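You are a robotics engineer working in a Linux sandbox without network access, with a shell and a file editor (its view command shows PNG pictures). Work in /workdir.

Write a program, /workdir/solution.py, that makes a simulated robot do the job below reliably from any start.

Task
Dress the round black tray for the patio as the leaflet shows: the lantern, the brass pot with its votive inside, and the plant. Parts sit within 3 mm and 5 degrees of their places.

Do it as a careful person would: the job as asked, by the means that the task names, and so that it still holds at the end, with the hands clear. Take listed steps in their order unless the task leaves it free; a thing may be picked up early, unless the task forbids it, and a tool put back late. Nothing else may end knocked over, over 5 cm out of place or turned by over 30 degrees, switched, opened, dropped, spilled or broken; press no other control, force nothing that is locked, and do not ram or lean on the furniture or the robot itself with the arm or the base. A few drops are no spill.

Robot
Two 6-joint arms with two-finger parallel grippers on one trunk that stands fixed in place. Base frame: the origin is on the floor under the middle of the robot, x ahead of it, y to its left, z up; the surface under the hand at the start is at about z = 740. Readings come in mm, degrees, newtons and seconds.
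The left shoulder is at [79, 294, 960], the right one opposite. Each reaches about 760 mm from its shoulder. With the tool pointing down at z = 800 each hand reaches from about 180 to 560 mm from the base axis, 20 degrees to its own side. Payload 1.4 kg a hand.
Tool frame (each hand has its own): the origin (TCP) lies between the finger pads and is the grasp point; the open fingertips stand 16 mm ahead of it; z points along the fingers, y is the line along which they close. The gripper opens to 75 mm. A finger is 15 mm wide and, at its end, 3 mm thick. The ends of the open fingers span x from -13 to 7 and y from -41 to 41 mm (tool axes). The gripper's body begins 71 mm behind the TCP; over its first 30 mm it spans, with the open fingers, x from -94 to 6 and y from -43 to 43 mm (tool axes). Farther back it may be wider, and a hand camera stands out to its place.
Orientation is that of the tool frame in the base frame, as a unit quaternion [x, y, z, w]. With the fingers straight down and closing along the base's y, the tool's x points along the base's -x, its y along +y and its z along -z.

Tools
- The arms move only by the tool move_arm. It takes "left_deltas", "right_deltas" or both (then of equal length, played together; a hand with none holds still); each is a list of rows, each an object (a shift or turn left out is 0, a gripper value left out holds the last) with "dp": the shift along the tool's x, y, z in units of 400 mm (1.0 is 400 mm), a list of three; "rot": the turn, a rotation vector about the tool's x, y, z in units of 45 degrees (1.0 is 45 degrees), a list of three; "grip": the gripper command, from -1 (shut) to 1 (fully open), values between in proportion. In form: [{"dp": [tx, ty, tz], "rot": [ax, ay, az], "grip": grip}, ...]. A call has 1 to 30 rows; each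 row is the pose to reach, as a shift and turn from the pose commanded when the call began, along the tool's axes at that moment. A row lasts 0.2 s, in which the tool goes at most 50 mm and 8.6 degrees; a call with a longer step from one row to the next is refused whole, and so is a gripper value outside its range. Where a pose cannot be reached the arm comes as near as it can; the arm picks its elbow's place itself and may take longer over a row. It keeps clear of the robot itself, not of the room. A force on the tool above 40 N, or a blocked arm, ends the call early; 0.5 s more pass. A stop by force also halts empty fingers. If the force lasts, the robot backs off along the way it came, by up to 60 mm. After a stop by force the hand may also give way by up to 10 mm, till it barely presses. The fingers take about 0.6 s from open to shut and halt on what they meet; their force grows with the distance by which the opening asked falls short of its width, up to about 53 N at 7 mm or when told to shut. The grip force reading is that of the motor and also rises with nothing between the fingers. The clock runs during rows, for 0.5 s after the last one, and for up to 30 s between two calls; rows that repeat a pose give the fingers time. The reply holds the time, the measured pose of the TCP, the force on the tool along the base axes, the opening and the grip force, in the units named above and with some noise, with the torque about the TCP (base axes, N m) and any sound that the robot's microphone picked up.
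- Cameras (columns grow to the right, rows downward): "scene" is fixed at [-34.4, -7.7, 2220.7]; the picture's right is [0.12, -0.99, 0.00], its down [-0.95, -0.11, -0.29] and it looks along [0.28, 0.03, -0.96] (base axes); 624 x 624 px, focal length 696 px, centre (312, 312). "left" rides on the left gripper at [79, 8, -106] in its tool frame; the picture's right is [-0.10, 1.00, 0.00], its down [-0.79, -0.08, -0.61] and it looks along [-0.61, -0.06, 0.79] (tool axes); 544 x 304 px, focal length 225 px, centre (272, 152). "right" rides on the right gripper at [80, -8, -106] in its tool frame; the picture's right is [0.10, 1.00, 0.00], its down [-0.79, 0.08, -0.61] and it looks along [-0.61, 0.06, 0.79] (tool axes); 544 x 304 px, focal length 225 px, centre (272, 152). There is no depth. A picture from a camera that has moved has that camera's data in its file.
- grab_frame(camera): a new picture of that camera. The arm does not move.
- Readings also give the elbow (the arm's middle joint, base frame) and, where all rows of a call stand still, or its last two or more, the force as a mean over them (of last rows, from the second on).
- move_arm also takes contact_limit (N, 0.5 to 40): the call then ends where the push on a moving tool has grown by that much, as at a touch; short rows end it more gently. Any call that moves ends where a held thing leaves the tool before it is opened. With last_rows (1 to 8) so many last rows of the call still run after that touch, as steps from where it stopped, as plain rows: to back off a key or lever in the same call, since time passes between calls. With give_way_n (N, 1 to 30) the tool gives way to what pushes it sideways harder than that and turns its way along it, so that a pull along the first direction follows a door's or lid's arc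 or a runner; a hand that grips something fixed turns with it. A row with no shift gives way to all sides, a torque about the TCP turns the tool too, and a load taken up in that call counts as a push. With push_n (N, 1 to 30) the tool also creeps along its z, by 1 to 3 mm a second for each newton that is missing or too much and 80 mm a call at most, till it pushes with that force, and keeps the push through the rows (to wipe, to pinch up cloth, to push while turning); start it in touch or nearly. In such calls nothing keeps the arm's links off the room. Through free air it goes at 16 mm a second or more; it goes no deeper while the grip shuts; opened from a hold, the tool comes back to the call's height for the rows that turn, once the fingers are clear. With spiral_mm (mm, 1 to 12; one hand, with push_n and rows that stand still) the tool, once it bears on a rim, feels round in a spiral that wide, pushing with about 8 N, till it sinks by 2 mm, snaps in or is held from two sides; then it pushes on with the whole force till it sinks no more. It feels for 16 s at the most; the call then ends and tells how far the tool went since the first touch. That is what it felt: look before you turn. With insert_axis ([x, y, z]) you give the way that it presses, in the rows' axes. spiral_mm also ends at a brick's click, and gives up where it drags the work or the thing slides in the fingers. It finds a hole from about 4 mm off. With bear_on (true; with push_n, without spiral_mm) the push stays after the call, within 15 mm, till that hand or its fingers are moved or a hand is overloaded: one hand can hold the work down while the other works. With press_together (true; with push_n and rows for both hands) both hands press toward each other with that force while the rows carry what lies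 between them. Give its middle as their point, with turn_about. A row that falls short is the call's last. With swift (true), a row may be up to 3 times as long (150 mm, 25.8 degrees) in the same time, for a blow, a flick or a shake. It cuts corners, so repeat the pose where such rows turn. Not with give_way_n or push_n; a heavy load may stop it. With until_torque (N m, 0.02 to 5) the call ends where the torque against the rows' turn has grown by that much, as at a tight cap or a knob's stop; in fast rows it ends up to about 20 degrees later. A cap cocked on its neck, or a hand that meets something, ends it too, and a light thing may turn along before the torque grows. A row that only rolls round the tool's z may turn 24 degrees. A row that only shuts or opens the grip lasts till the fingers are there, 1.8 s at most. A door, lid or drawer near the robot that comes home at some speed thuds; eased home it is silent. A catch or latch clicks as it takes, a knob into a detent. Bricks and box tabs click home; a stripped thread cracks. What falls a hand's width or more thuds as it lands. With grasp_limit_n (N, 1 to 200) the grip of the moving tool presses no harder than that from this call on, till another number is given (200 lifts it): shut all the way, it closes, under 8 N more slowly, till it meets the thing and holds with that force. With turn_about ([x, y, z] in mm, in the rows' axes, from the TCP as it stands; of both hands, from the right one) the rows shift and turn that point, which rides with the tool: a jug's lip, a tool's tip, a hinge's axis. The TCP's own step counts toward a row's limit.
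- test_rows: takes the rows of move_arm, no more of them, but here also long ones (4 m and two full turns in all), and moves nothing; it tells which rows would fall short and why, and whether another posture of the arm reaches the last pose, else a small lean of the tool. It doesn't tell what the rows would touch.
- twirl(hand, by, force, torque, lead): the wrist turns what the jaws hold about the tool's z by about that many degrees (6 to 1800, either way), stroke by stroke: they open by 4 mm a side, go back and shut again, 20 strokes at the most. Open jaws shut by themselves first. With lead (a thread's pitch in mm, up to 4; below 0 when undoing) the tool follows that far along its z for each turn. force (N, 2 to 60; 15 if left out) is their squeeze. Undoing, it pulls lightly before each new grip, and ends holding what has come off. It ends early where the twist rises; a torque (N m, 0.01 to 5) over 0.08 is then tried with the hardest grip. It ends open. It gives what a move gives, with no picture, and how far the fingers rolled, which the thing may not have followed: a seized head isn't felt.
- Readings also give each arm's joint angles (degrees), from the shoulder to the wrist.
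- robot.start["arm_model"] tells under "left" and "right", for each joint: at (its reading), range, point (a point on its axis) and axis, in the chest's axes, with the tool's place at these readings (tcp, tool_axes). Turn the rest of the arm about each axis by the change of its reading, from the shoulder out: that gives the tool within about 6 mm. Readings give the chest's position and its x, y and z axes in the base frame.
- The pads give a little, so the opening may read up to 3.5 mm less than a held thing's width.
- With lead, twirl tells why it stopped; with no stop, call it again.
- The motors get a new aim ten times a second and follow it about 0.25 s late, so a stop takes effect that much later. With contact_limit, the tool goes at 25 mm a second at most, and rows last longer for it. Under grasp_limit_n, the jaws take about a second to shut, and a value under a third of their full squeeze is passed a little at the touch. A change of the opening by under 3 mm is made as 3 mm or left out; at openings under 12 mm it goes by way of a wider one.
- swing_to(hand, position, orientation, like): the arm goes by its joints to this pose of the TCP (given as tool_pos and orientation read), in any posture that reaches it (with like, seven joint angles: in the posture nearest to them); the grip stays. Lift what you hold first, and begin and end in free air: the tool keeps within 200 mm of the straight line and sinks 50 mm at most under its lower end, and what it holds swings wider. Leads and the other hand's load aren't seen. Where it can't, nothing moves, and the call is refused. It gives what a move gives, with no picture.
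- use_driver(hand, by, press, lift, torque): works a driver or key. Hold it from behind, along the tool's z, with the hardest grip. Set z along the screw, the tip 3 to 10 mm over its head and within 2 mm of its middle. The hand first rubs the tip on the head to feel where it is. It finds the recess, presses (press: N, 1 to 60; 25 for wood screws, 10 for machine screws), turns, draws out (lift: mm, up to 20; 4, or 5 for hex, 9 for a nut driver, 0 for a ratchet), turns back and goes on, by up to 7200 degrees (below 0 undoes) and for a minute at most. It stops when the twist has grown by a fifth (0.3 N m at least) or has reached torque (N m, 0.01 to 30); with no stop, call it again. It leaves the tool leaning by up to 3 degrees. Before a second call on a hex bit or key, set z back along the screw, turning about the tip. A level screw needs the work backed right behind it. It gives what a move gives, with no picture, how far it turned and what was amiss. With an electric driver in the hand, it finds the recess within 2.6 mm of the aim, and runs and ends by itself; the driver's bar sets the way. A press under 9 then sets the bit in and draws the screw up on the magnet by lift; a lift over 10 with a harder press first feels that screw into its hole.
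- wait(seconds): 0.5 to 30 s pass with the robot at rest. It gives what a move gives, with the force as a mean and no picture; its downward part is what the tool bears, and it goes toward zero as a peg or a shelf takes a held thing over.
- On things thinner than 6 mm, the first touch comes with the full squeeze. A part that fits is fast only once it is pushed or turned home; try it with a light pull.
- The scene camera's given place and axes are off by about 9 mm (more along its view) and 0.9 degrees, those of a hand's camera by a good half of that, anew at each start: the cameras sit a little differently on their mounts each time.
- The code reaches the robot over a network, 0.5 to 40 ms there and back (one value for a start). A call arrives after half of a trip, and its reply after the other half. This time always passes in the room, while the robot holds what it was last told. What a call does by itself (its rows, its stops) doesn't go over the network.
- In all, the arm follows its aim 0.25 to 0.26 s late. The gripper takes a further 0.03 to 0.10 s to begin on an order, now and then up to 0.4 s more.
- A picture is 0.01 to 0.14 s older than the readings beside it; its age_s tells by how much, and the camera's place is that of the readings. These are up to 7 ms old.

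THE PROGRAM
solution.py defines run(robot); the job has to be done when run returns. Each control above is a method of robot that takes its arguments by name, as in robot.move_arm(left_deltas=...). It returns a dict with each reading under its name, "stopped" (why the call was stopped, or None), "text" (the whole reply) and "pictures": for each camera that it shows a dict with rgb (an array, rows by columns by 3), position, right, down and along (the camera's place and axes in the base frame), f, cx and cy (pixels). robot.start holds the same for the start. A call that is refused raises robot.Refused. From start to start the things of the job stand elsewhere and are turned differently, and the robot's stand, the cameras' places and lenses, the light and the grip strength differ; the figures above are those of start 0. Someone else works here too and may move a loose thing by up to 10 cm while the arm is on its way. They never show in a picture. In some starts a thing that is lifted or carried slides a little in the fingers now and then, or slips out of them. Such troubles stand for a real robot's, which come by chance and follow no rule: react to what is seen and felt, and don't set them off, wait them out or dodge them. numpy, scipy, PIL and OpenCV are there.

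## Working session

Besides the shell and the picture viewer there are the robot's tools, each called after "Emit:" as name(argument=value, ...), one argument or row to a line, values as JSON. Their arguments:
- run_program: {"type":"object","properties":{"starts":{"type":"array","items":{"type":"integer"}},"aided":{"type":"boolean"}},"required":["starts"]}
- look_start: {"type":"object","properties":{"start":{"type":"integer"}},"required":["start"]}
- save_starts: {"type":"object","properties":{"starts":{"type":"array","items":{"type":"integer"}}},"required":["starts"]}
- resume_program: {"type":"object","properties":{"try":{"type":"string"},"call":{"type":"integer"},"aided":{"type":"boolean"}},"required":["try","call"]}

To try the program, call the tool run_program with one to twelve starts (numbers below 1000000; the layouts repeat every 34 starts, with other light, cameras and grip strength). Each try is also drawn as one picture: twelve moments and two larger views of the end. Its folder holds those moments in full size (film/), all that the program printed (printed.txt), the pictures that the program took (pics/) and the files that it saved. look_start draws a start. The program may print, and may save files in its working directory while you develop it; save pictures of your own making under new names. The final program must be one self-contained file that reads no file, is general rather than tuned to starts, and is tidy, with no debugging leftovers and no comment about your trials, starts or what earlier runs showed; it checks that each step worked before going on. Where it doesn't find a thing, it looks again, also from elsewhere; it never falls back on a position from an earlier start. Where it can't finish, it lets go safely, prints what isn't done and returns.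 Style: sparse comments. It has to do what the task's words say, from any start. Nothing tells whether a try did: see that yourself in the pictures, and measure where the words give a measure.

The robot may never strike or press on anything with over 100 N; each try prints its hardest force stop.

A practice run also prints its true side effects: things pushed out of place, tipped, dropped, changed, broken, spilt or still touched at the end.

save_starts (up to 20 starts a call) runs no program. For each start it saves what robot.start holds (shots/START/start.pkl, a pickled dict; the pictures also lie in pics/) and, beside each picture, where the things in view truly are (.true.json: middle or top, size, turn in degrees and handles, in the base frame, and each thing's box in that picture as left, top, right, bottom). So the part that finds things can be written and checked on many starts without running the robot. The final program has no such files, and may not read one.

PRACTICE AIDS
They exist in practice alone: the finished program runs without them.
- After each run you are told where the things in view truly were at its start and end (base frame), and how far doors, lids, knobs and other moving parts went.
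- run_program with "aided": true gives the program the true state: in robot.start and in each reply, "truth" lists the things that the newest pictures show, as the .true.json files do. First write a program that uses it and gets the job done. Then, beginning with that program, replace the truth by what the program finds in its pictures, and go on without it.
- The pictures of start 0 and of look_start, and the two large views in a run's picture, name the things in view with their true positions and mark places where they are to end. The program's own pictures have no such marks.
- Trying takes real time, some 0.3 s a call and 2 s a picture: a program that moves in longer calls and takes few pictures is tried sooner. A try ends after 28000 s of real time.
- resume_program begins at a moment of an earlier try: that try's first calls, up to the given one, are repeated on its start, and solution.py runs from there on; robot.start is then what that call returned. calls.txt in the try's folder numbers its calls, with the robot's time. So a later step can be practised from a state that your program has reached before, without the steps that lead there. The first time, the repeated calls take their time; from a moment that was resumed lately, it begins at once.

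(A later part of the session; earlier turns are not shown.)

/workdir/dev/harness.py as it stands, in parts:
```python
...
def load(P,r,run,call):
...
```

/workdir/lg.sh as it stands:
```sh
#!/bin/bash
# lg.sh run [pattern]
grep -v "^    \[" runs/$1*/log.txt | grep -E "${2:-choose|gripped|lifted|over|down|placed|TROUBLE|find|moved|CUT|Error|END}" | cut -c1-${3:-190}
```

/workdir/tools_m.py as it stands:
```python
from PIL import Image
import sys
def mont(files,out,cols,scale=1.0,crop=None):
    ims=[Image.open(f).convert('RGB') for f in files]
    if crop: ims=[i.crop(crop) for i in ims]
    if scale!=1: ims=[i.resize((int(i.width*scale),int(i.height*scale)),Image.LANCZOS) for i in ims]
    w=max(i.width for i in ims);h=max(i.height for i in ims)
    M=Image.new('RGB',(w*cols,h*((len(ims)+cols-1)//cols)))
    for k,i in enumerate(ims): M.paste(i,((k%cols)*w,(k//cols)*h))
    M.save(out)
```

Emit:
run_program(
  starts=[1,2,3],
  aided=true,
)

```text
start 1: the program ran to its end; ended at 1806 s after 983 calls; force stops 0; side effects: none; picture: runs/018_start1/film.png
truly, at the start (base frame, mm): round tray middle [443.0, 54.0, 750.0], turned -91.0 degrees; lantern base middle [298.0, 307.0, 754.0], turned -91.0 degrees; battery candle middle [500.0, 277.0, 785.0], turned 44.0 degrees; lattice sleeve middle [545.0, 404.0, 815.0], turned -59.0 degrees; lantern lid middle [286.0, 465.0, 761.0], turned -88.0 degrees; brass pot middle [299.0, -192.0, 771.0], turned 88.0 degrees; scented votive middle [427.0, 396.0, 762.0], turned -7.0 degrees; pot lid middle [300.0, -413.0, 762.0], turned 165.0 degrees; round planter middle [691.0, -277.0, 789.0], turned 142.0 degrees; boxwood sprig middle [446.0, -246.0, 762.0], turned 108.0 degrees; boxwood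 sprig middle [536.0, -154.0, 762.0], turned -86.0 degrees; boxwood sprig middle [430.0, -465.0, 762.0], turned 116.0 degrees; boxwood sprig middle [656.0, -466.0, 762.0], turned -140.0 degrees; face panel middle [330.0, -620.0, 756.0], turned -90.0 degrees; panel rest middle [330.0, -620.0, 746.0], turned -90.0 degrees; sprig block middle [460.0, -360.0, 760.0], turned -90.0 degrees
truly, at the end (base frame, mm): round tray middle [444.0, 53.0, 750.0], turned -91.0 degrees; lantern base middle [513.0, 96.0, 759.0], turned -68.0 degrees; battery candle middle [513.0, 97.0, 797.0], turned 26.0 degrees; lattice sleeve middle [513.0, 97.0, 827.0], turned -92.0 degrees; lantern lid middle [512.0, 98.0, 916.0], turned -146.0 degrees; brass pot middle [377.0, 84.0, 776.0], turned 108.0 degrees; pot lid middle [377.0, 85.0, 822.0], turned -125.0 degrees; round planter middle [451.0, -33.0, 794.0], turned -180.0 degrees; boxwood sprig middle [477.0, -10.0, 858.0], turned 146.0 degrees; boxwood sprig middle [478.0, -59.0, 858.0], turned 175.0 degrees; boxwood sprig middle [427.0, -57.0, 858.0], turned 161.0 degrees; boxwood sprig middle [428.0, -8.0, 858.0], turned 126.0 degrees; face panel middle [330.0, -620.0, 756.0], turned -90.0 degrees; panel rest middle [330.0, -620.0, 746.0], turned -90.0 degrees; day plate middle [435.0, 670.0, 758.0], turned -90.0 degrees
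The tray is dressed.

start 2: the program ran to its end; ended at 1329 s after 709 calls; force stops 0; side effects: none; picture: runs/018_start2/film.png
truly, at the start (base frame, mm): round tray middle [338.0, -26.0, 750.0], turned 0.0 degrees; lantern base middle [239.0, 254.0, 754.0], turned -97.0 degrees; battery candle middle [402.0, 330.0, 785.0], turned -40.0 degrees; lattice sleeve middle [569.0, 349.0, 815.0], turned -143.0 degrees; lantern lid middle [283.0, 460.0, 761.0], turned -152.0 degrees; brass pot middle [244.0, -311.0, 771.0], turned 26.0 degrees; scented votive middle [376.0, 192.0, 762.0], turned 18.0 degrees; pot lid middle [209.0, -465.0, 762.0], turned -172.0 degrees; round planter middle [405.0, -260.0, 789.0], turned -90.0 degrees; boxwood sprig middle [568.0, -281.0, 762.0], turned 34.0 degrees; boxwood sprig middle [532.0, -402.0, 762.0], turned -136.0 degrees; boxwood sprig middle [334.0, -510.0, 763.0], turned 1.0 degrees; boxwood sprig middle [529.0, -506.0, 762.0], turned -91.0 degrees; sprig block middle [410.0, -410.0, 760.0], turned -90.0 degrees; tray leaflet middle [672.0, -2.0, 873.0], turned -89.0 degrees
truly, at the end (base frame, mm): round tray middle [338.0, -26.0, 750.0], turned 0.0 degrees; lantern base middle [409.0, 22.0, 759.0], turned -87.0 degrees; battery candle middle [409.0, 22.0, 797.0], turned -81.0 degrees; lattice sleeve middle [410.0, 23.0, 827.0], turned 172.0 degrees; lantern lid middle [409.0, 24.0, 916.0], turned 129.0 degrees; brass pot middle [262.0, 10.0, 776.0], turned 54.0 degrees; pot lid middle [261.0, 9.0, 822.0], turned -41.0 degrees; round planter middle [345.0, -112.0, 794.0], turned -90.0 degrees; boxwood sprig middle [369.0, -136.0, 858.0], turned 137.0 degrees; boxwood sprig middle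 [322.0, -89.0, 858.0], turned -76.0 degrees; boxwood sprig middle [371.0, -90.0, 858.0], turned 146.0 degrees; boxwood sprig middle [322.0, -137.0, 858.0], turned -95.0 degrees; face panel middle [280.0, -670.0, 756.0], turned -90.0 degrees; time plate middle [320.0, 645.0, 758.0], turned -90.0 degrees; panel rest middle [280.0, -670.0, 746.0], turned -90.0 degrees; day plate middle [385.0, 620.0, 758.0], turned -90.0 degrees
The tray is dressed.

start 3: the program ran to its end; ended at 626 s after 337 calls; force stops 0; side effects: none; picture: runs/018_start3/film.png
truly, at the start (base frame, mm): round tray middle [431.0, 102.0, 750.0], turned -91.0 degrees; lantern base middle [423.0, 347.0, 754.0], turned -91.0 degrees; battery candle middle [538.0, 384.0, 785.0], turned -35.0 degrees; lattice sleeve middle [488.0, 506.0, 815.0], turned -89.0 degrees; lantern lid middle [315.0, 521.0, 761.0], turned -94.0 degrees; brass pot middle [326.0, -154.0, 771.0], turned -113.0 degrees; scented votive middle [649.0, 435.0, 762.0], turned 28.0 degrees; pot lid middle [312.0, -298.0, 762.0], turned -82.0 degrees; round planter middle [493.0, -151.0, 789.0], turned 109.0 degrees; boxwood sprig middle [773.0, -304.0, 763.0], turned 23.0 degrees; boxwood sprig middle [671.0, -107.0, 765.0], turned 164.0 degrees; boxwood sprig middle [468.0, -412.0, 762.0], turned -97.0 degrees; boxwood sprig middle [326.0, -405.0, 762.0], turned -15.0 degrees; face panel middle [380.0, -570.0, 756.0], turned -90.0 degrees; panel rest middle [380.0, -570.0, 746.0], turned -90.0 degrees; sprig block middle [510.0, -310.0, 760.0], turned -90.0 degrees
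truly, at the end (base frame, mm): round tray middle [431.0, 102.0, 750.0], turned -91.0 degrees; lantern base middle [502.0, 152.0, 759.0], turned -125.0 degrees; battery candle middle [502.0, 152.0, 797.0], turned -43.0 degrees; lattice sleeve middle [501.0, 153.0, 827.0], turned -125.0 degrees; lantern lid middle [501.0, 153.0, 916.0], turned -153.0 degrees; brass pot middle [353.0, 138.0, 776.0], turned -94.0 degrees; pot lid middle [352.0, 139.0, 822.0], turned -31.0 degrees; round planter middle [439.0, 17.0, 794.0], turned 90.0 degrees; boxwood sprig middle [773.0, -304.0, 763.0], turned 23.0 degrees; boxwood sprig middle [671.0, -107.0, 765.0], turned 164.0 degrees; boxwood sprig middle [468.0, -412.0, 762.0], turned -97.0 degrees; boxwood sprig middle [336.0, -408.0, 763.0], turned -16.0 degrees; face panel middle [380.0, -570.0, 756.0], turned -90.0 degrees; panel rest middle [380.0, -570.0, 746.0], turned -90.0 degrees
Stopped: the right camera finds no place to look from.
Not in place: sprig, sprig, sprig, sprig.
```

```bash
cd /workdir; ./lg.sh 018_start1 "choose|gripped|placed|TROUBLE|find|moved|CUT|Error|END|no way|rearr" 170 | head -150
```

```text
[3] find tray [444.98  47.44 740.  ] 0.93
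[36] find leaflet [660.88  50.29 740.03] 0.96
[36] find planter [ 706.72 -279.28  740.  ] 0.96
[36] find sleeve [558.04 401.27 740.01] 0.95
[36] find pot [ 314.03 -195.14  739.99] 0.86
[36] find lantern base [311.21 304.7  740.09] 0.95
[36] find lantern lid [298.77 462.12 739.98] 0.81
[36] find pot lid [ 315.39 -416.41  740.  ] 0.91
[36] find candle [512.31 274.62 740.  ] 0.91
[36] find votive [438.89 393.49 740.01] 0.72
[36] find block [ 475.27 -362.73  739.94] 0.98
[38] choose planter right 0.94 pitch 40.0
[38] choose planter right 0.94 pitch 40.0
[46] gripped planter 5.7
[63] placed planter
[65] choose pot right 0.03 pitch 16.0
[65] choose pot right 0.03 pitch 16.0
[73] gripped pot 4.6
[90] placed pot
[94] choose lantern base left 2.3 pitch 8.0
[94] choose lantern base left 2.3 pitch 8.0
[96] TROUBLE the lantern base is not where it was
[103] find lantern base [250.64 248.6  740.08] 0.92
[105] choose lantern base left 3.08 pitch 16.0
[105] choose lantern base left 2.72 pitch 8.0
[114] gripped lantern base 56.7
[135] placed lantern base
[137] choose votive left 3.13 pitch 8.0
[137] choose votive left 3.13 pitch 8.0
[147] gripped votive 38.9
[155] moved votive 0.17 0.64 [ 0.53 -4.84 -5.9   0.78 -2.15  2.51]
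[197] moved pot 0.47 0.9 [ 0.06  0.37  0.75  0.05 -1.1   1.02]
[225] TROUBLE the votive does not go into its place
[227] moved votive 0.29 0.63 [ 0.56  1.75 14.3  -4.19 -5.95  7.55]
[233] choose votive left 2.34 pitch 8.0
[233] choose votive left 2.26 pitch 16.0
[242] gripped votive 38.9
[255] moved pot 0.33 0.94 [-0.15  0.65  1.63  0.16  0.87 -0.72]
[258] TROUBLE the votive is not in its place
[260] choose votive right 5.7 pitch 8.0
[260] choose votive right 5.61 pitch 16.0
[264] moved votive 0.39 0.83 [-1.67  0.02 -2.91 -1.42  1.67 -0.26]
[271] gripped votive 39.3
[289] placed votive
[293] choose candle left 0.02 pitch 16.0
[293] choose candle left 0.02 pitch 16.0
[301] gripped candle 44.7
[306] moved lantern base 0.34 0.72 [-1.08  1.52  2.17  0.11 -0.83  1.13]
[306] moved candle 0.49 0.97 [ -1.06 -19.2   15.91  -2.61   5.71  -4.81]
[317] placed candle
[319] choose sleeve left 0.19 pitch 24.0
[319] choose sleeve left 0.19 pitch 24.0
[327] gripped sleeve 5.2
[333] moved sleeve 0.28 0.93 [-0.57 -4.73  3.63 -0.86  0.16 -0.5 ]
[342] placed sleeve
[345] choose pot lid right 0.01 pitch 16.0
[345] choose pot lid right 0.01 pitch 16.0
[353] gripped pot lid 16.8
[374] placed pot lid
[378] choose lantern lid left 0.15 pitch 24.0
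[378] choose lantern lid left 0.15 pitch 24.0
[386] gripped lantern lid 22.9
[405] placed lantern lid
[405] choose sprig None inf pitch None
[405] choose sprig None inf pitch None
[405] choose sprig None inf pitch None
[405] choose sprig None inf pitch None
[410] rearrange 0.23 False
[419] gripped sprig 38.4
[432] choose sprig right 0.44 pitch 48.0
[441] gripped sprig 37.8
[471] placed sprig
[471] choose sprig None inf pitch None
[471] choose sprig None inf pitch None
[471] choose sprig None inf pitch None
[475] rearrange 0.84 False
[484] gripped sprig 37.4
[498] choose sprig right 0.54 pitch 48.0
[508] gripped sprig 38.4
[538] placed sprig
[538] choose sprig None inf pitch None
[538] choose sprig None inf pitch None
[542] rearrange 3.3 False
[551] gripped sprig 37.4
[565] choose sprig right 0.56 pitch 48.0
[575] gripped sprig 36.1
[581] TROUBLE the left camera finds no place to look from
[588] choose sprig right 0.49 pitch 48.0
[588] choose sprig None inf pitch None
[592] choose sprig right 1.04 pitch 48.0
[601] gripped sprig 36.1
[607] TROUBLE the left camera finds no place to look from
[614] choose sprig right 0.64 pitch 48.0
[614] choose sprig None inf pitch None
[618] choose sprig right 1.19 pitch 55.0
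[627] gripped sprig 38.6
[633] TROUBLE the left camera finds no place to look from
[640] choose sprig right 1.19 pitch 55.0
[640] choose sprig None inf pitch None
[644] choose sprig right 1.59 pitch 48.0
[653] gripped sprig 38.0
[659] TROUBLE the left camera finds no place to look from
[666] choose sprig right 1.01 pitch 55.0
[666] choose sprig None inf pitch None
[670] choose sprig right 1.16 pitch 55.0
[679] gripped sprig 36.3
[705] placed sprig
[705] choose sprig None inf pitch None
[709] rearrange 6.36 True
[718] gripped sprig 5.7
[732] choose sprig right 3.79 pitch 48.0
[741] gripped sprig 37.4
[757] moved sprig 0.56 0.78 [-4.12  4.32  7.07 -2.68 -2.41 -1.01]
[827] TROUBLE the sprig does not go into its hole
[834] choose sprig right 4.25 pitch 48.0
[839] choose sprig right 4.68 pitch 48.0
[848] gripped sprig 37.4
[854] TROUBLE the left camera finds no place to look from
[861] choose sprig right 4.53 pitch 55.0
[865] choose sprig right 4.48 pitch 55.0
[874] gripped sprig 37.0
[880] TROUBLE the left camera finds no place to look from
[887] choose sprig right 5.13 pitch 62.0
[891] choose sprig right 5.74 pitch 48.0
[900] gripped sprig 36.3
[906] TROUBLE the left camera finds no place to look from
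[913] choose sprig right 5.07 pitch 62.0
[917] choose sprig right 4.78 pitch 48.0
[926] gripped sprig 38.0
[932] TROUBLE the left camera finds no place to look from
[939] choose sprig right 4.61 pitch 48.0
[943] choose sprig right 5.04 pitch 55.0
[952] gripped sprig 38.0
[981] placed sprig
[983] END cpu 148.61 calls 983
```

View /workdir/runs/018_start1/film.png

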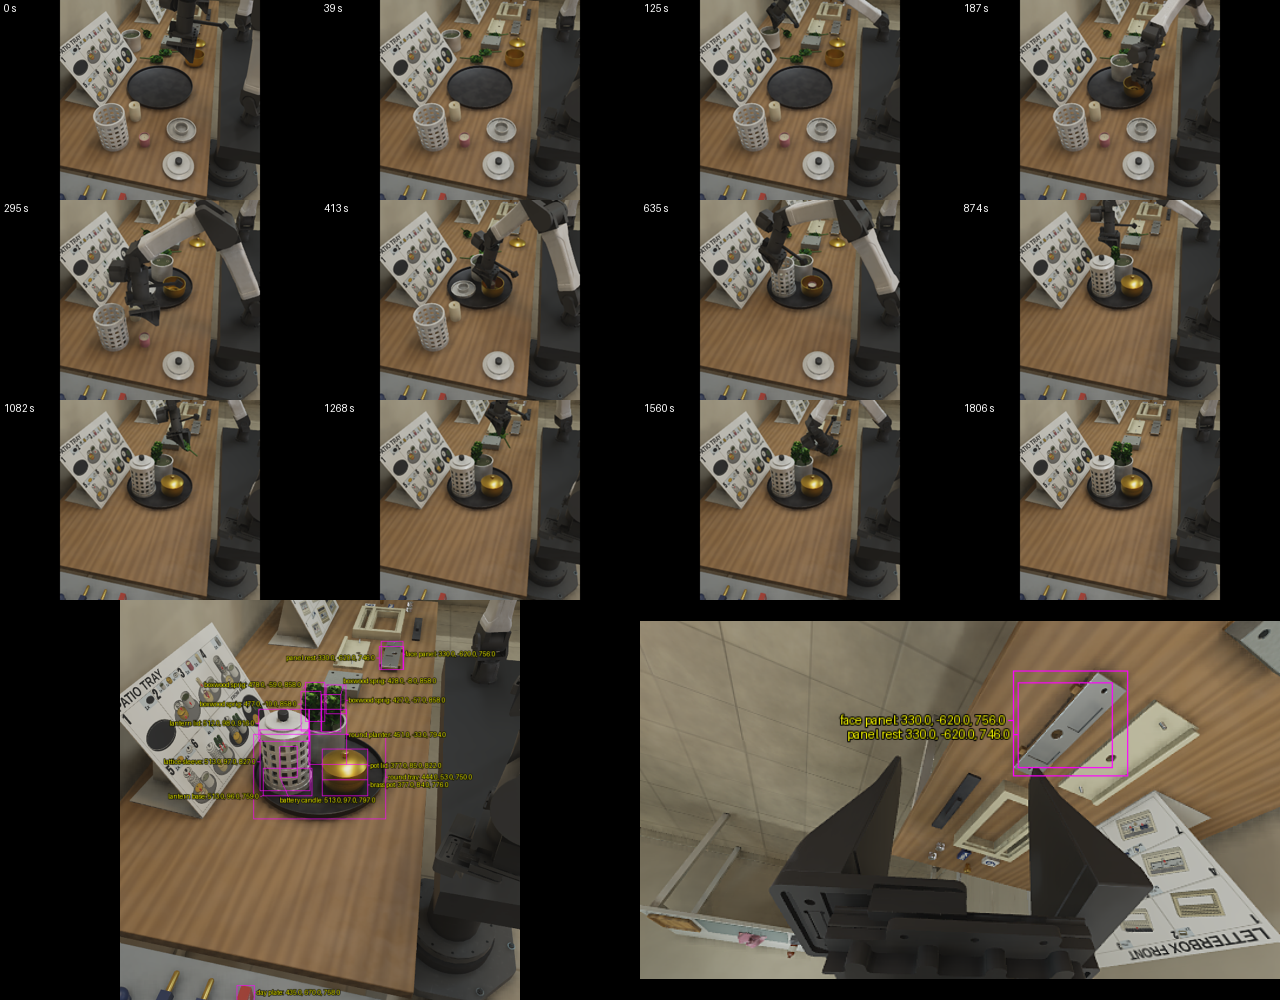

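```bash
cd /workdir; cat > lg.sh <<'EOF'
#!/bin/bash
# lg.sh run [pattern] [width] [from] [to]
grep -v "^    \[" runs/$1*/log.txt | awk -F'[][]' -v a=${4:-0} -v b=${5:-99999} '($2+0>=a && $2+0<=b) || $0 !~ /^\[/' | grep -E "${2:-gripped|placed|TROUBLE|moved|CUT|Error|END|no way|rearr}" | cut -c1-${3:-190}
EOF
./lg.sh 018_start1 "true|over|moved|lifted|gripped|look" 200 144 175; echo ...;  ./lg.sh 018_start1 "true|over|moved|lifted|gripped|placed|TROU" 200 286 345
```

```text
[144] look 62 left vote:142/92 slee:55/96 land:120/85
[144]      | votive true [427 396 762] t0 y-7 err [11.7 -2.2 -0.1] t0.0
[147] gripped votive 38.9
[148] look 63 left vote:89/94 slee:62/94 land:163/86
[148]      | votive true [427 396 762] t0 y-7 err [13.  -2.9  0.7] t0.4
[150] look 64 left vote:91/97 slee:69/84 land:166/88
[150]      | votive true [428 396 786] t0 y-7 err [12.3 -3.1  0.3] t0.3
[150] lifted votive 38.9 [ 0.9  -0.18 -1.14  0.22  0.45  2.08]
[153] look 65 left pott:260/98 vote:90/67 tray:141/96 leat:36/92 lane:87/86 plar:61/93 cane:58/100 blok:91/98 sprg:22/95
[153]      | pot true [366  89 776] t0 y109 err [13.1 -2.  -0.4] t0.2 | votive true [368  89 840] t0 y-119 err [11.5 -1.9  1. ] t0.1
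[155] moved votive 0.17 0.64 [ 0.53 -4.84 -5.9   0.78 -2.15  2.51]
[155] look 66 left pott:247/94 vote:96/64 tray:124/93 leat:28/100 lane:49/86 plar:34/100 cane:42/100 blok:70/96 sprg:22/100
[155]      | pot true [366  89 776] t0 y109 err [13.1 -2.  -0.4] t0.2 | votive true [367  89 787] t1 y-120 err [4.2 1.5 5.4] t1.9
[155] over votive [-8.5   4.02 20.84] 1.94
[157] look 67 left pott:240/90 vote:97/66 tray:127/88 leat:28/96 lane:47/81 plar:39/100 cane:40/100 blok:68/90 sprg:22/86
[157]      | pot true [366  89 776] t0 y109 err [13.2 -2.  -0.5] t0.1 | votive true [370  86 780] t2 y-119 err [3.8 2.8 6.5] t1.9
[157] over votive [-5.83  2.41 14.98] 1.91
[159] look 68 left pott:239/92 vote:92/60 tray:127/86 leat:28/100 lane:48/81 plar:42/100 cane:39/100 blok:70/86 sprg:22/82
[159]      | pot true [366  89 776] t0 y109 err [13.2 -2.  -0.5] t0.1 | votive true [371  86 781] t3 y-119 err [2.7 3.2 6. ] t1.8
[159] over votive [-6.    2.59 15.44] 1.77
[161] look 69 left pott:237/91 vote:90/62 tray:125/78 leat:28/100 lane:50/84 plar:41/100 cane:39/100 blok:70/91 sprg:22/91
[161]      | pot true [366  89 776] t0 y109 err [13.2 -2.  -0.5] t0.1 | votive true [371  86 780] t3 y-119 err [2.4 3.5 6.9] t1.6
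[161] over votive [-6.23  2.85 15.45] 1.58
[163] look 70 left pott:238/93 vote:90/63 tray:125/76 leat:28/100 lane:50/86 plar:41/100 cane:39/97 blok:70/74 sprg:22/86
[163]      | pot true [366  89 776] t0 y109 err [13.2 -2.  -0.5] t0.1 | votive true [371  86 780] t4 y-119 err [2.4 3.6 7.2] t1.6
[163] over votive [-6.31  2.9  15.72] 1.62
[165] look 71 left pott:242/91 vote:89/70 tray:125/71 leat:28/96 lane:50/82 plar:43/100 cane:37/97 blok:70/86 sprg:22/91
[165]      | pot true [367  89 776] t0 y109 err [12.2 -2.  -0.5] t0.1 | votive true [371  86 780] t4 y-119 err [2.6 3.4 7.2] t1.5
[165] over votive [-6.17  2.73 15.78] 1.53
[167] look 72 left pott:239/92 vote:88/64 tray:125/78 leat:28/100 lane:53/91 plar:42/100 cane:37/97 blok:70/80 sprg:22/86
[167]      | pot true [367  89 776] t0 y109 err [12.3 -2.1 -0.6] t0.1 | votive true [372  86 780] t4 y-119 err [1.5 3.7 7.6] t1.6
[167] over votive [-6.21  3.08 16.18] 1.56
[169] look 73 left pott:242/92 vote:87/67 tray:125/78 leat:28/100 lane:52/85 plar:42/100 cane:37/100 blok:70/87 sprg:22/86
[169]      | pot true [367  89 776] t0 y109 err [12.3 -2.1 -0.6] t0.1 | votive true [372  86 780] t4 y-119 err [1.4 3.6 7.8] t1.5
[169] over votive [-6.36  3.01 16.42] 1.47
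[171] look 74 left pott:241/93 vote:87/69 tray:125/82 leat:28/100 lane:53/87 plar:42/100 cane:37/100 blok:70/90 sprg:22/86
[171]      | pot true [367  89 776] t0 y109 err [12.4 -2.1 -0.6] t0.1 | votive true [372  86 780] t4 y-119 err [1.4 3.8 8.1] t1.4
[171] over votive [-6.41  3.12 16.71] 1.44
[173] look 75 left pott:242/90 vote:87/63 tray:125/82 leat:28/100 lane:52/85 plar:43/100 cane:39/100 blok:70/89 sprg:22/77
[173]      | pot true [367  89 776] t0 y109 err [12.4 -2.1 -0.6] t0.1 | votive true [373  86 780] t4 y-119 err [0.5 3.8 8.4] t1.5
[173] over votive [-6.41  3.13 16.94] 1.46
[175] look 76 left pott:245/91 vote:88/61 tray:127/72 leat:28/89 lane:51/78 plar:43/100 cane:37/97 blok:70/71 sprg:22/73
[175]      | pot true [368  89 776] t0 y109 err [11.5 -2.1 -0.6] t0.1 | votive true [373  86 780] t4 y-119 err [0.9 3.7 8.2] t1.4
[175] over votive [-6.08  3.06 16.79] 1.43
...
[286]      | pot true [377  84 776] t0 y108 err [12.7 -1.5 -0.3] t0.1 | votive true [377  86 773] t3 y-155 err [11.7 -4.2  1.4] t0.2
[286] over votive [-0.95 -0.59  2.67] 0.22
[289]      | votive true [377  85 772] t0 y-156 err [11.7 -3.5  1.9] t0.4
[289] over votive [-0.85 -0.96  2.16] 0.38
[289] over votive [-0.46 -0.34  1.26] 0.17
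[289] placed votive
[293]      | candle true [500 277 785] t0 y44 err [12.2 -2.4 -0.3] t0.1
[295]      | candle true [500 277 785] t0 y44 err [12.2 -2.4 -0.3] t0.2
[297]      | candle true [500 277 785] t0 y44 err [12.2 -2.4 -0.3] t0.2
[299]      | candle true [500 277 785] t0 y44 err [12.2 -2.4 -0.3] t0.2
[301] gripped candle 44.7
[302]      | candle true [500 276 785] t0 y44 err [11.8 -2.  -0.4] t0.9
[304]      | candle true [501 276 785] t0 y46 err [12.2 -1.9 24.3] t0.9
[304] lifted candle 45.4 [ 0.8  -0.13 -0.45 -0.07  1.09 -0.32]
[306] moved lantern base 0.34 0.72 [-1.08  1.52  2.17  0.11 -0.83  1.13]
[306] moved candle 0.49 0.97 [ -1.06 -19.2   15.91  -2.61   5.71  -4.81]
[306]      | lantern base true [513  96 759] t0 y-68 err [13.4 -1.6  0.2] t0.3 | candle true [514 103 823] t1 y26 err [12.7 -1.6 -0.7] t2.9
[308]      | lantern base true [513  96 759] t0 y-68 err [13.4 -1.6  0.3] t0.3 | candle true [514  96 832] t2 y26 err [12.5 -1.6 -0.3] t0.8
[308] over candle [-0.3   0.61 34.11] 0.82
[310]      | lantern base true [513  96 759] t0 y-68 err [13.4 -1.6  0.4] t0.3 | candle true [514  94 822] t2 y26 err [12.5 -0.7 -0.5] t0.6
[310] over candle [-0.15 -0.72 23.9 ] 0.55
[312]      | lantern base true [513  96 759] t0 y-68 err [13.4 -1.6  0.4] t0.3 | candle true [514  96 801] t1 y26 err [13.3 -2.  -0.6] t0.2
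[312] over candle [ 0.99 -0.54  2.71] 0.17
[314]      | lantern base true [513  96 759] t0 y-68 err [13.3 -1.6  0.4] t0.3 | candle true [513  96 797] t1 y26 err [13.4 -1.7 -0.5] t0.3
[314] over candle [ 0.12 -0.26 -1.12] 0.29
[317]      | candle true [513  97 797] t0 y26 err [13.1 -2.6 -0.2] t0.8
[317] over candle [ 0.29 -0.3  -0.89] 0.78
[317] over candle [-0.28  0.13 -0.59] 0.13
[317] placed candle
[319]      | sleeve true [545 404 815] t0 y-59 err [12.  -2.3 -0.6] t0.1
[321]      | sleeve true [545 404 815] t0 y-59 err [12.  -2.3 -0.6] t0.1
[323]      | sleeve true [545 404 815] t0 y-59 err [12.  -2.3 -0.6] t0.1
[325]      | sleeve true [545 404 815] t0 y-59 err [12.  -2.3 -0.6] t0.1
[327] gripped sleeve 5.2
[328]      | sleeve true [548 405 817] t2 y-56 err [13.2 -3.4 -0.3] t2.2
[330]      | sleeve true [540 403 832] t2 y-56 err [12.8 -2.7 -0.7] t2.0
[330] lifted sleeve 5.2 [-4.4  -7.32 -1.93  1.53 -0.05 -3.33]
[333] moved sleeve 0.28 0.93 [-0.57 -4.73  3.63 -0.86  0.16 -0.5 ]
[333]      | lantern base true [513  96 759] t0 y-68 err [13.2 -1.6  0.4] t0.3 | sleeve true [510 102 914] t2 y-92 err [13.4 -1.4 -0.4] t1.9
[335]      | lantern base true [513  96 759] t0 y-68 err [13.2 -1.6  0.4] t0.3 | sleeve true [513  94 852] t0 y-92 err [13.5 -2.4 -0.3] t0.2
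[335] over sleeve [ 0.26 -3.05 24.36] 0.16
[337]      | lantern base true [513  96 759] t0 y-68 err [13.2 -1.6  0.4] t0.3 | sleeve true [513  96 842] t0 y-92 err [13.8 -1.7 -0.7] t0.1
[337] over sleeve [ 0.57 -0.16 13.97] 0.09
[339]      | lantern base true [513  96 759] t0 y-68 err [13.3 -1.6  0.3] t0.3 | sleeve true [513  97 827] t0 y-92 err [13.6 -2.1 -0.7] t0.3
[339] over sleeve [ 0.68  0.55 -1.07] 0.31
[342]      | sleeve true [513  97 827] t0 y-92 err [13.6 -2.1 -0.9] t0.3
[342] over sleeve [ 0.75  0.56 -1.16] 0.33
[342] over sleeve [ 0.45  0.62 -0.83] 0.13
[342] placed sleeve
[345]      | pot lid true [ 300 -413  762] t0 y165 err [14.8 -2.1  0.4] t0.1
```

```bash
cd /workdir; ./lg.sh 018_start1 "true|over|moved|lifted|gripped|placed|TROU" 200 112 136; python - <<'EOF'
from tools_m import mont
mont([f'runs/018_start1/v{k:03d}.jpg' for k in (153,155,157,306)],'tmp/m.png',2,.75)
EOF
for s in 2 3; do echo == $s; ./lg.sh 018_start$s "placed|TROUBLE|moved|CUT|Error|END|no way|rearr" 120; done
```

```text
[112]      | lantern base true [238 251 754] t0 y-88 err [12.2 -2.9 -0.2] t0.0
[114] gripped lantern base 56.7
[115]      | lantern base true [238 250 754] t0 y-88 err [12.2 -2.3 -0.4] t0.5
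[117]      | lantern base true [236 251 777] t1 y-88 err [11.8 -2.5 -0.8] t0.4
[117] lifted lantern base 56.7 [-0.03 -0.29  0.03  0.15 -0.57  0.1 ]
[120]      | tray true [443  54 750] t0 y-91 err [12.1 -2.3 -0.5] t0.1 | lantern base true [513 103 787] t1 y-68 err [12.2 -2.4  0.2] t0.3
[122]      | tray true [443  54 750] t0 y-91 err [12.1 -2.3 -0.5] t0.1 | lantern base true [511 103 771] t1 y-68 err [12.4 -2.  -0.4] t0.6
[122] over lantern base [-1.78  1.34 12.07] 0.64
[124]      | tray true [443  54 750] t0 y-91 err [12.1 -2.3 -0.5] t0.1 | lantern base true [510 103 760] t1 y-68 err [12.8 -2.  -0.1] t0.6
[124] over lantern base [-2.39  1.28  1.39] 0.58
[126]      | tray true [443  54 750] t0 y-91 err [12.1 -2.3 -0.5] t0.1 | lantern base true [510 103 760] t1 y-68 err [13.2 -2.  -0.4] t0.5
[126] over lantern base [-1.96  1.23  1.05] 0.46
[128]      | tray true [443  54 750] t0 y-91 err [12.2 -2.3 -0.5] t0.1 | lantern base true [511 103 761] t1 y-68 err [13.3 -2.6  0.9] t0.3
[128] over lantern base [-0.84  0.67  3.42] 0.26
[130]      | tray true [443  54 750] t0 y-91 err [12.2 -2.3 -0.5] t0.1 | lantern base true [512 102 759] t0 y-68 err [12.8 -1.8  0. ] t0.0
[130] over lantern base [-0.21  0.33  0.49] 0.02
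[133]      | lantern base true [512 102 759] t0 y-68 err [13.3 -2.1 -0.1] t0.2
[135]      | tray true [443  54 750] t0 y-91 err [12.6 -2.2 -0.5] t0.1 | lantern base true [512 102 759] t0 y-68 err [13.2 -1.8  0.5] t0.2
[135] over lantern base [-0.3  0.3  1. ] 0.16
[135] over lantern base [-0.27  0.28  0.79] 0.08
[135] placed lantern base
== 2
[82] placed planter
[88] moved sprig 0.14 0.84 [-9.13  3.29  5.13 -2.65 -7.6   9.94]
[117] placed pot
[155] placed lantern base
[181] placed votive
[205] placed candle
[230] placed sleeve
[256] placed pot lid
[280] moved sleeve 0.56 0.77 [ 0.33  0.05  0.09 -0.02  0.1   0.18]
[287] placed lantern lid
[331] placed sprig
[376] placed sprig
[389] TROUBLE no sprig is within reach
[393] rearrange 1.69 False
[432] TROUBLE the left camera finds no place to look from
[440] TROUBLE the right camera finds no place to look from
[444] rearrange 2.49 True
[472] moved sprig 0.17 0.75 [ -4.7    2.37   5.01   2.06  10.73 -12.34]
[474] moved sprig 0.28 0.83 [-2.06 -2.38  3.58 -4.72 -7.85 14.95]
[485] TROUBLE the sprig is not in the fingers
[489] moved sprig 0.0 0.83 [17.43  7.26 -3.55  0.82 -0.44  1.28]
[564] TROUBLE the right arm cannot reach that far
[585] TROUBLE the left camera finds no place to look from
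[634] placed sprig
[708] placed sprig
[709] END cpu 117.41 calls 709
== 3
[61] placed planter
[90] placed pot
[118] placed lantern base
[166] placed votive
[181] CUT left time_s: 361.9
[181] TROUBLE the left arm was stopped
[213] placed candle
[229] moved sleeve 0.4 0.79 [-4.68 -0.45  2.07 -2.02 -3.67 -0.27]
[260] placed sleeve
[267] moved pot lid 0.48 0.72 [-0.06  0.68 -0.02 -2.23 -0.37  0.05]
[304] placed pot lid
[331] placed lantern lid
[334] moved sprig 0.0 1.0 [ 3.75  7.11  5.35  0.07  0.26 -0.41]
[336] TROUBLE the right camera finds no place to look from
[336] TROUBLE the right camera finds no place to look from
[336] TROUBLE the right camera finds no place to look from
[336] TROUBLE the right camera finds no place to look from
[336] TROUBLE the right camera finds no place to look from
[336] TROUBLE the right camera finds no place to look from
[336] TROUBLE the right camera finds no place to look from
[336] TROUBLE the right camera finds no place to look from
[337] END cpu 80.55 calls 337
```

View /workdir/tmp/m.png

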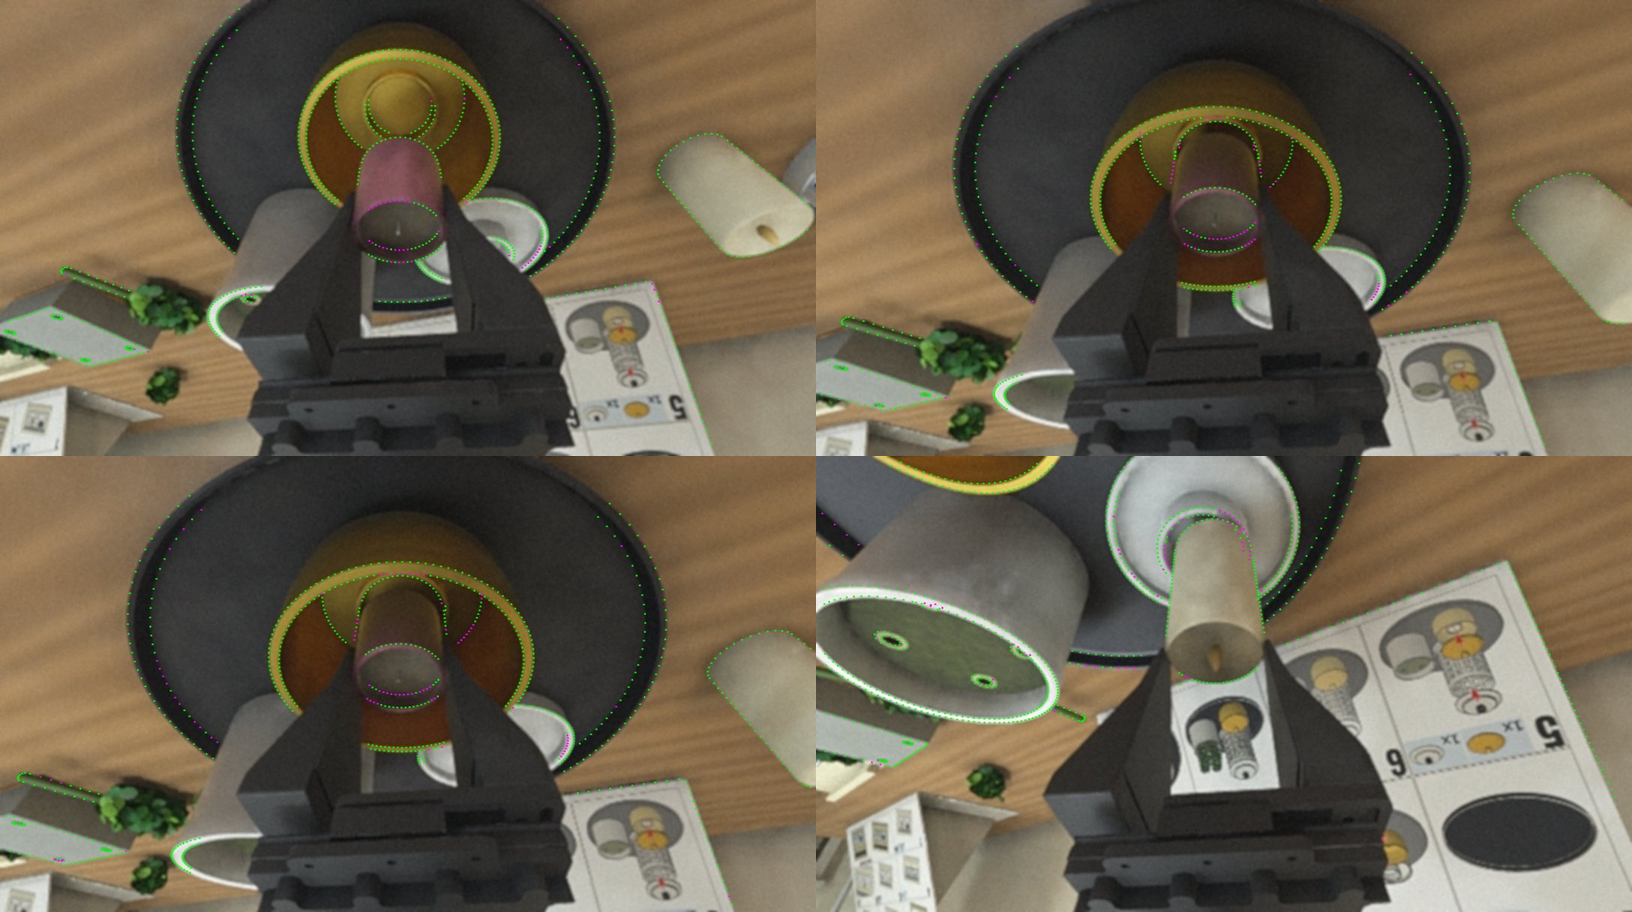

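```bash
cd /workdir; grep -A14 "CUT" runs/018_start3/log.txt | cut -c1-250 | head -30; python - <<'EOF'
import pickle
L=pickle.load(open('runs/018_start3/log.pkl','rb'))
print(L[181][2]['text']);print(L[181][2]['stopped'], len(L[181][1]['left_deltas']))
EOF
./lg.sh 018_start3 "true|over|moved|lifted|gripped|placed|TROU|find" 180 174 190;  ./lg.sh 018_start3 "true|over|moved|lifted|gripped|placed|TROU|find" 180 222 240; ./lg.sh 018_start1 "look" 180 302 304
```

```text
[181] CUT left time_s: 361.9
left_tool_pos: [384.2, 340.9, 847.0]
left_orientation: [-0.049, 0.991, 0.022, 0.124]
left_contact_force: [-0.8, -0.4, -0.2]
left_ft_torque: [-0.01, -0.02, 0.0]
left_width: 5.3
left_grasp_force: 0.1
left_joint angles: [-6.2, 15.5, 0.0, 117.7, 32.5, 91.7, -0.8]
left_elbow: [150.0, 310.1, []
[181] TROUBLE the left arm was stopped
    [183] play l 14 q [  6.18  11.44 110.66  43.62   1.69   0.8 ] err [ 0.07  0.49 -0.14 -0.23 -0.09  0.03] way [ 0 -1 -1  1  0  0]
[184] look 81 left cane:104/1 tray:99/87 leat:83/82 land:21/100 pott:66/97 lane:185/93 slee:204/93 vote:14/43
[184]      | candle true [373 374 785] t0 y-33 err [ 30.1 -34.2  41. ] t0.6
    [184] go left 1 [401.29 338.44 940.43] [  6.13   9.23 103.43  52.99   1.73   0.61]
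    [185] play l 6 q [  6.12   9.38 103.33  53.04   1.71   0.7 ] err [-0.02  0.15 -0.1   0.04 -0.02  0.09] way [ 0 -1 -1  1  0  0]
time_s: 361.9
left_tool_pos: [384.2, 340.9, 847.0]
left_orientation: [-0.049, 0.991, 0.022, 0.124]
left_contact_force: [-0.8, -0.4, -0.2]
left_ft_torque: [-0.01, -0.02, 0.0]
left_width: 5.3
left_grasp_force: 0.1
left_joint angles: [-6.2, 15.5, 0.0, 117.7, 32.5, 91.7, -0.8]
left_elbow: [150.0, 310.1, 1214.0]
right_tool_pos: [131.3, -523.0, 1037.4]
right_orientation: [0.591, 0.802, -0.046, 0.068]
right_contact_force: [0.0, 0.4, -0.3]
right_ft_torque: [0.0, -0.02, 0.0]
right_width: 74.9
right_grasp_force: 0.0
right_joint angles: [-72.6, -5.8, 0.0, 96.1, 80.4, 89.6, 0.2]
right_elbow: [58.2, -292.9, 1223.1]
left joints allow a turn about the tool's z of: [120.0, -120.0]
chest position: [-0.0, 0.1, 960.1]
chest axes: [[1.0, 0.0, 0.0], [0.0, 1.0, 0.0], [0.0, 0.0, 1.0]]
stopped in row 7 (left hand): the held thing left the tool; the commanded pose is now the measured one
stopped in row 7 (left hand): the held thing left the tool; the commanded pose is now the measured one 23
[174]      | candle true [370 372 785] t0 y-34 err [15.4 -3.4 -0.2] t0.6
[177] gripped candle 45.1
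[178]      | candle true [370 372 785] t0 y-34 err [15.4 -3.4 -0.2] t0.8
[180]      | candle true [368 372 808] t0 y-34 err [16.2 -3.5 -0.2] t0.3
[180] lifted candle 45.1 [ 0.44  0.02  0.38 -0.11  0.59 -0.14]
[181] TROUBLE the left arm was stopped
[184]      | candle true [373 374 785] t0 y-33 err [ 30.1 -34.2  41. ] t0.6
[189] find candle [389.18 370.57 740.01] 0.87
[223] gripped sleeve 6.2
[224]      | sleeve true [495 508 816] t2 y-84 err [17.8 -3.5  0.1] t1.4
[226]      | sleeve true [490 505 832] t2 y-84 err [16.5 -3.7 -0.5] t1.1
[226] lifted sleeve 6.2 [-4.23 -3.85  1.28 -1.28 -0.09 -6.09]
[229] moved sleeve 0.4 0.79 [-4.68 -0.45  2.07 -2.02 -3.67 -0.27]
[229]      | lantern base true [502 152 759] t0 y-125 err [14.6 -3.6 -0.3] t0.2 | sleeve true [498 156 920] t1 y-125 err [15.1 -3.  -0.6] t1.0
[231]      | lantern base true [502 152 759] t0 y-125 err [14.6 -3.6 -0.3] t0.2 | sleeve true [498 152 848] t1 y-125 err [15.8 -3.6 -0.8] t0.6
[231] over sleeve [-3.72  0.04 20.51] 0.63
[233]      | lantern base true [502 152 759] t0 y-125 err [14.6 -3.6 -0.3] t0.2 | sleeve true [498 152 835] t1 y-125 err [15.5 -3.4 -0.5] t0.8
[233] over sleeve [-4.2   0.17  7.87] 0.78
[235]      | lantern base true [502 152 759] t0 y-125 err [14.6 -3.6 -0.3] t0.2 | sleeve true [499 152 838] t1 y-125 err [15.6 -3.4 -0.8] t0.4
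[235] over sleeve [-2.61  0.26 10.53] 0.42
[237]      | lantern base true [502 152 759] t0 y-125 err [14.6 -3.6 -0.3] t0.2 | sleeve true [503 152 843] t0 y-125 err [16.1 -3.8 -0.9] t0.5
[237] over sleeve [ 3.04 -0.43 15.44] 0.5
[239]      | lantern base true [502 152 759] t0 y-125 err [14.6 -3.6 -0.3] t0.2 | sleeve true [497 153 837] t1 y-125 err [16.2 -3.4 -1.1] t0.6
[239] over sleeve [-4.17  1.36  9.22] 0.57
[302] look 133 left cane:83/98 tray:78/65 leat:54/67 slee:83/81 lane:243/77
[304] look 134 left cane:83/57 tray:92/79 leat:54/70 slee:134/77 lane:233/83
```

```bash
cd /workdir; awk -F'[][]' '$2+0>=222 && $2+0<=258' runs/018_start3/log.txt | grep -E "play|over" | cut -c1-170; python - <<'EOF'
from tools_m import mont
import glob
mont([f'runs/018_start3/v{k:03d}.jpg' for k in (221,224,226,229)],'tmp/m.png',2,.75)
EOF
```

```text
    [225] play l 10 q [30.46 36.38 75.69 46.9   0.62  4.51] err [-0.14  0.36  0.94  0.02  0.07  0.15] way [ 0 -1 -1  1  0  0]
    [228] play l 36 q [-12.79  35.08  56.59  68.2    1.     4.6 ] err [ 0.05  0.74 -0.45  1.06 -0.07  0.53] way [-1 -1  1 -1 -1  1]
    [230] play l 28 q [-12.98  34.36  74.52  51.08   0.41   3.8 ] err [-0.04  0.44 -0.28  0.84  0.11 -0.02] way [-1  1  1 -1 -1 -1]
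[231] over sleeve [-3.72  0.04 20.51] 0.63
    [232] play l 8 q [-12.86  34.85  76.55  48.67   0.51   4.1 ] err [0.03 0.44 0.09 0.28 0.06 0.09] way [ 0  1  1 -1  0  1]
[233] over sleeve [-4.2   0.17  7.87] 0.78
    [234] play l 6 q [-12.7   34.42  76.5   48.59   0.6    4.3 ] err [ 0.16  0.14  0.11  0.21 -0.16  0.17] way [ 0 -1 -1  0  1  1]
[235] over sleeve [-2.61  0.26 10.53] 0.42
    [236] play l 5 q [-12.68  34.14  75.97  48.45   0.91   4.  ] err [ 0.03 -0.06 -0.5   0.18  0.09  0.02] way [ 0 -1 -1 -1  1 -1]
[237] over sleeve [ 3.04 -0.43 15.44] 0.5
    [238] play l 5 q [-12.91  34.38  76.97  48.58   0.8    4.  ] err [-0.13  0.14  0.4   0.3  -0.08  0.09] way [-1  1  1  0  0  0]
[239] over sleeve [-4.17  1.36  9.22] 0.57
    [240] play l 10 q [-12.94  34.52  77.1   48.39   0.79   4.  ] err [ 0.08 -0.34 -1.66  2.77  0.06  0.07] way [ 0  1  1 -1  0  0]
[241] over sleeve [-4.64  1.42  7.76] 0.73
    [242] play l 7 q [-12.91  34.38  76.31  48.72   0.7    4.1 ] err [ 0.13  0.09 -0.07  0.31 -0.14  0.17] way [-1 -1 -1  1  0  0]
[243] over sleeve [-1.5   0.68 11.73] 0.31
    [244] play l 5 q [-13.    34.28  76.6   48.21   0.8    4.1 ] err [ 0.04  0.12  0.03  0.02 -0.03  0.15] way [-1 -1  1 -1  0  0]
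[245] over sleeve [-0.19  0.27 11.69] 0.05
    [246] play l 12 q [-12.94  34.44  77.83  46.31   0.79   4.1 ] err [ 0.11 -0.3  -1.09  0.91 -0.03  0.17] way [ 0  1  1 -1  0  0]
[247] over sleeve [-1.42  0.43  6.48] 1.34
    [248] play l 9 q [-12.99  31.73  82.09  42.88   0.9    4.  ] err [ 0.07 -1.26 -0.33  1.2   0.01  0.05] way [-1 -1  1 -1  1  0]
[249] over sleeve [-2.07  0.36  7.83] 0.08
    [250] play l 6 q [-12.89  31.95  81.39  43.67   0.8    4.1 ] err [ 0.17 -0.12  0.87 -0.49 -0.17  0.14] way [ 0  1 -1  1  0  0]
[251] over sleeve [-2.63  0.48  9.47] 0.25
    [252] play l 5 q [-12.8   32.11  80.69  44.29   0.9    4.  ] err [ 0.12  0.1   0.08  0.23 -0.01  0.01] way [ 0  1 -1  1  1  0]
[253] over sleeve [-2.19  0.58 11.17] 0.38
    [254] play l 5 q [-12.79  31.89  80.82  43.83   0.81   4.  ] err [ 0.07 -0.04  0.08 -0.02 -0.13  0.02] way [ 0 -1 -1 -1  0  0]
[255] over sleeve [-0.46  0.12 12.1 ] 0.02
    [256] play l 12 q [-12.89  32.32  83.21  41.     0.8    4.  ] err [-0.01 -0.2   0.16 -0.01 -0.05  0.08] way [ 0  1  1 -1  0  0]
[257] over sleeve [ 0.12 -0.01 -0.46] 0.17
```

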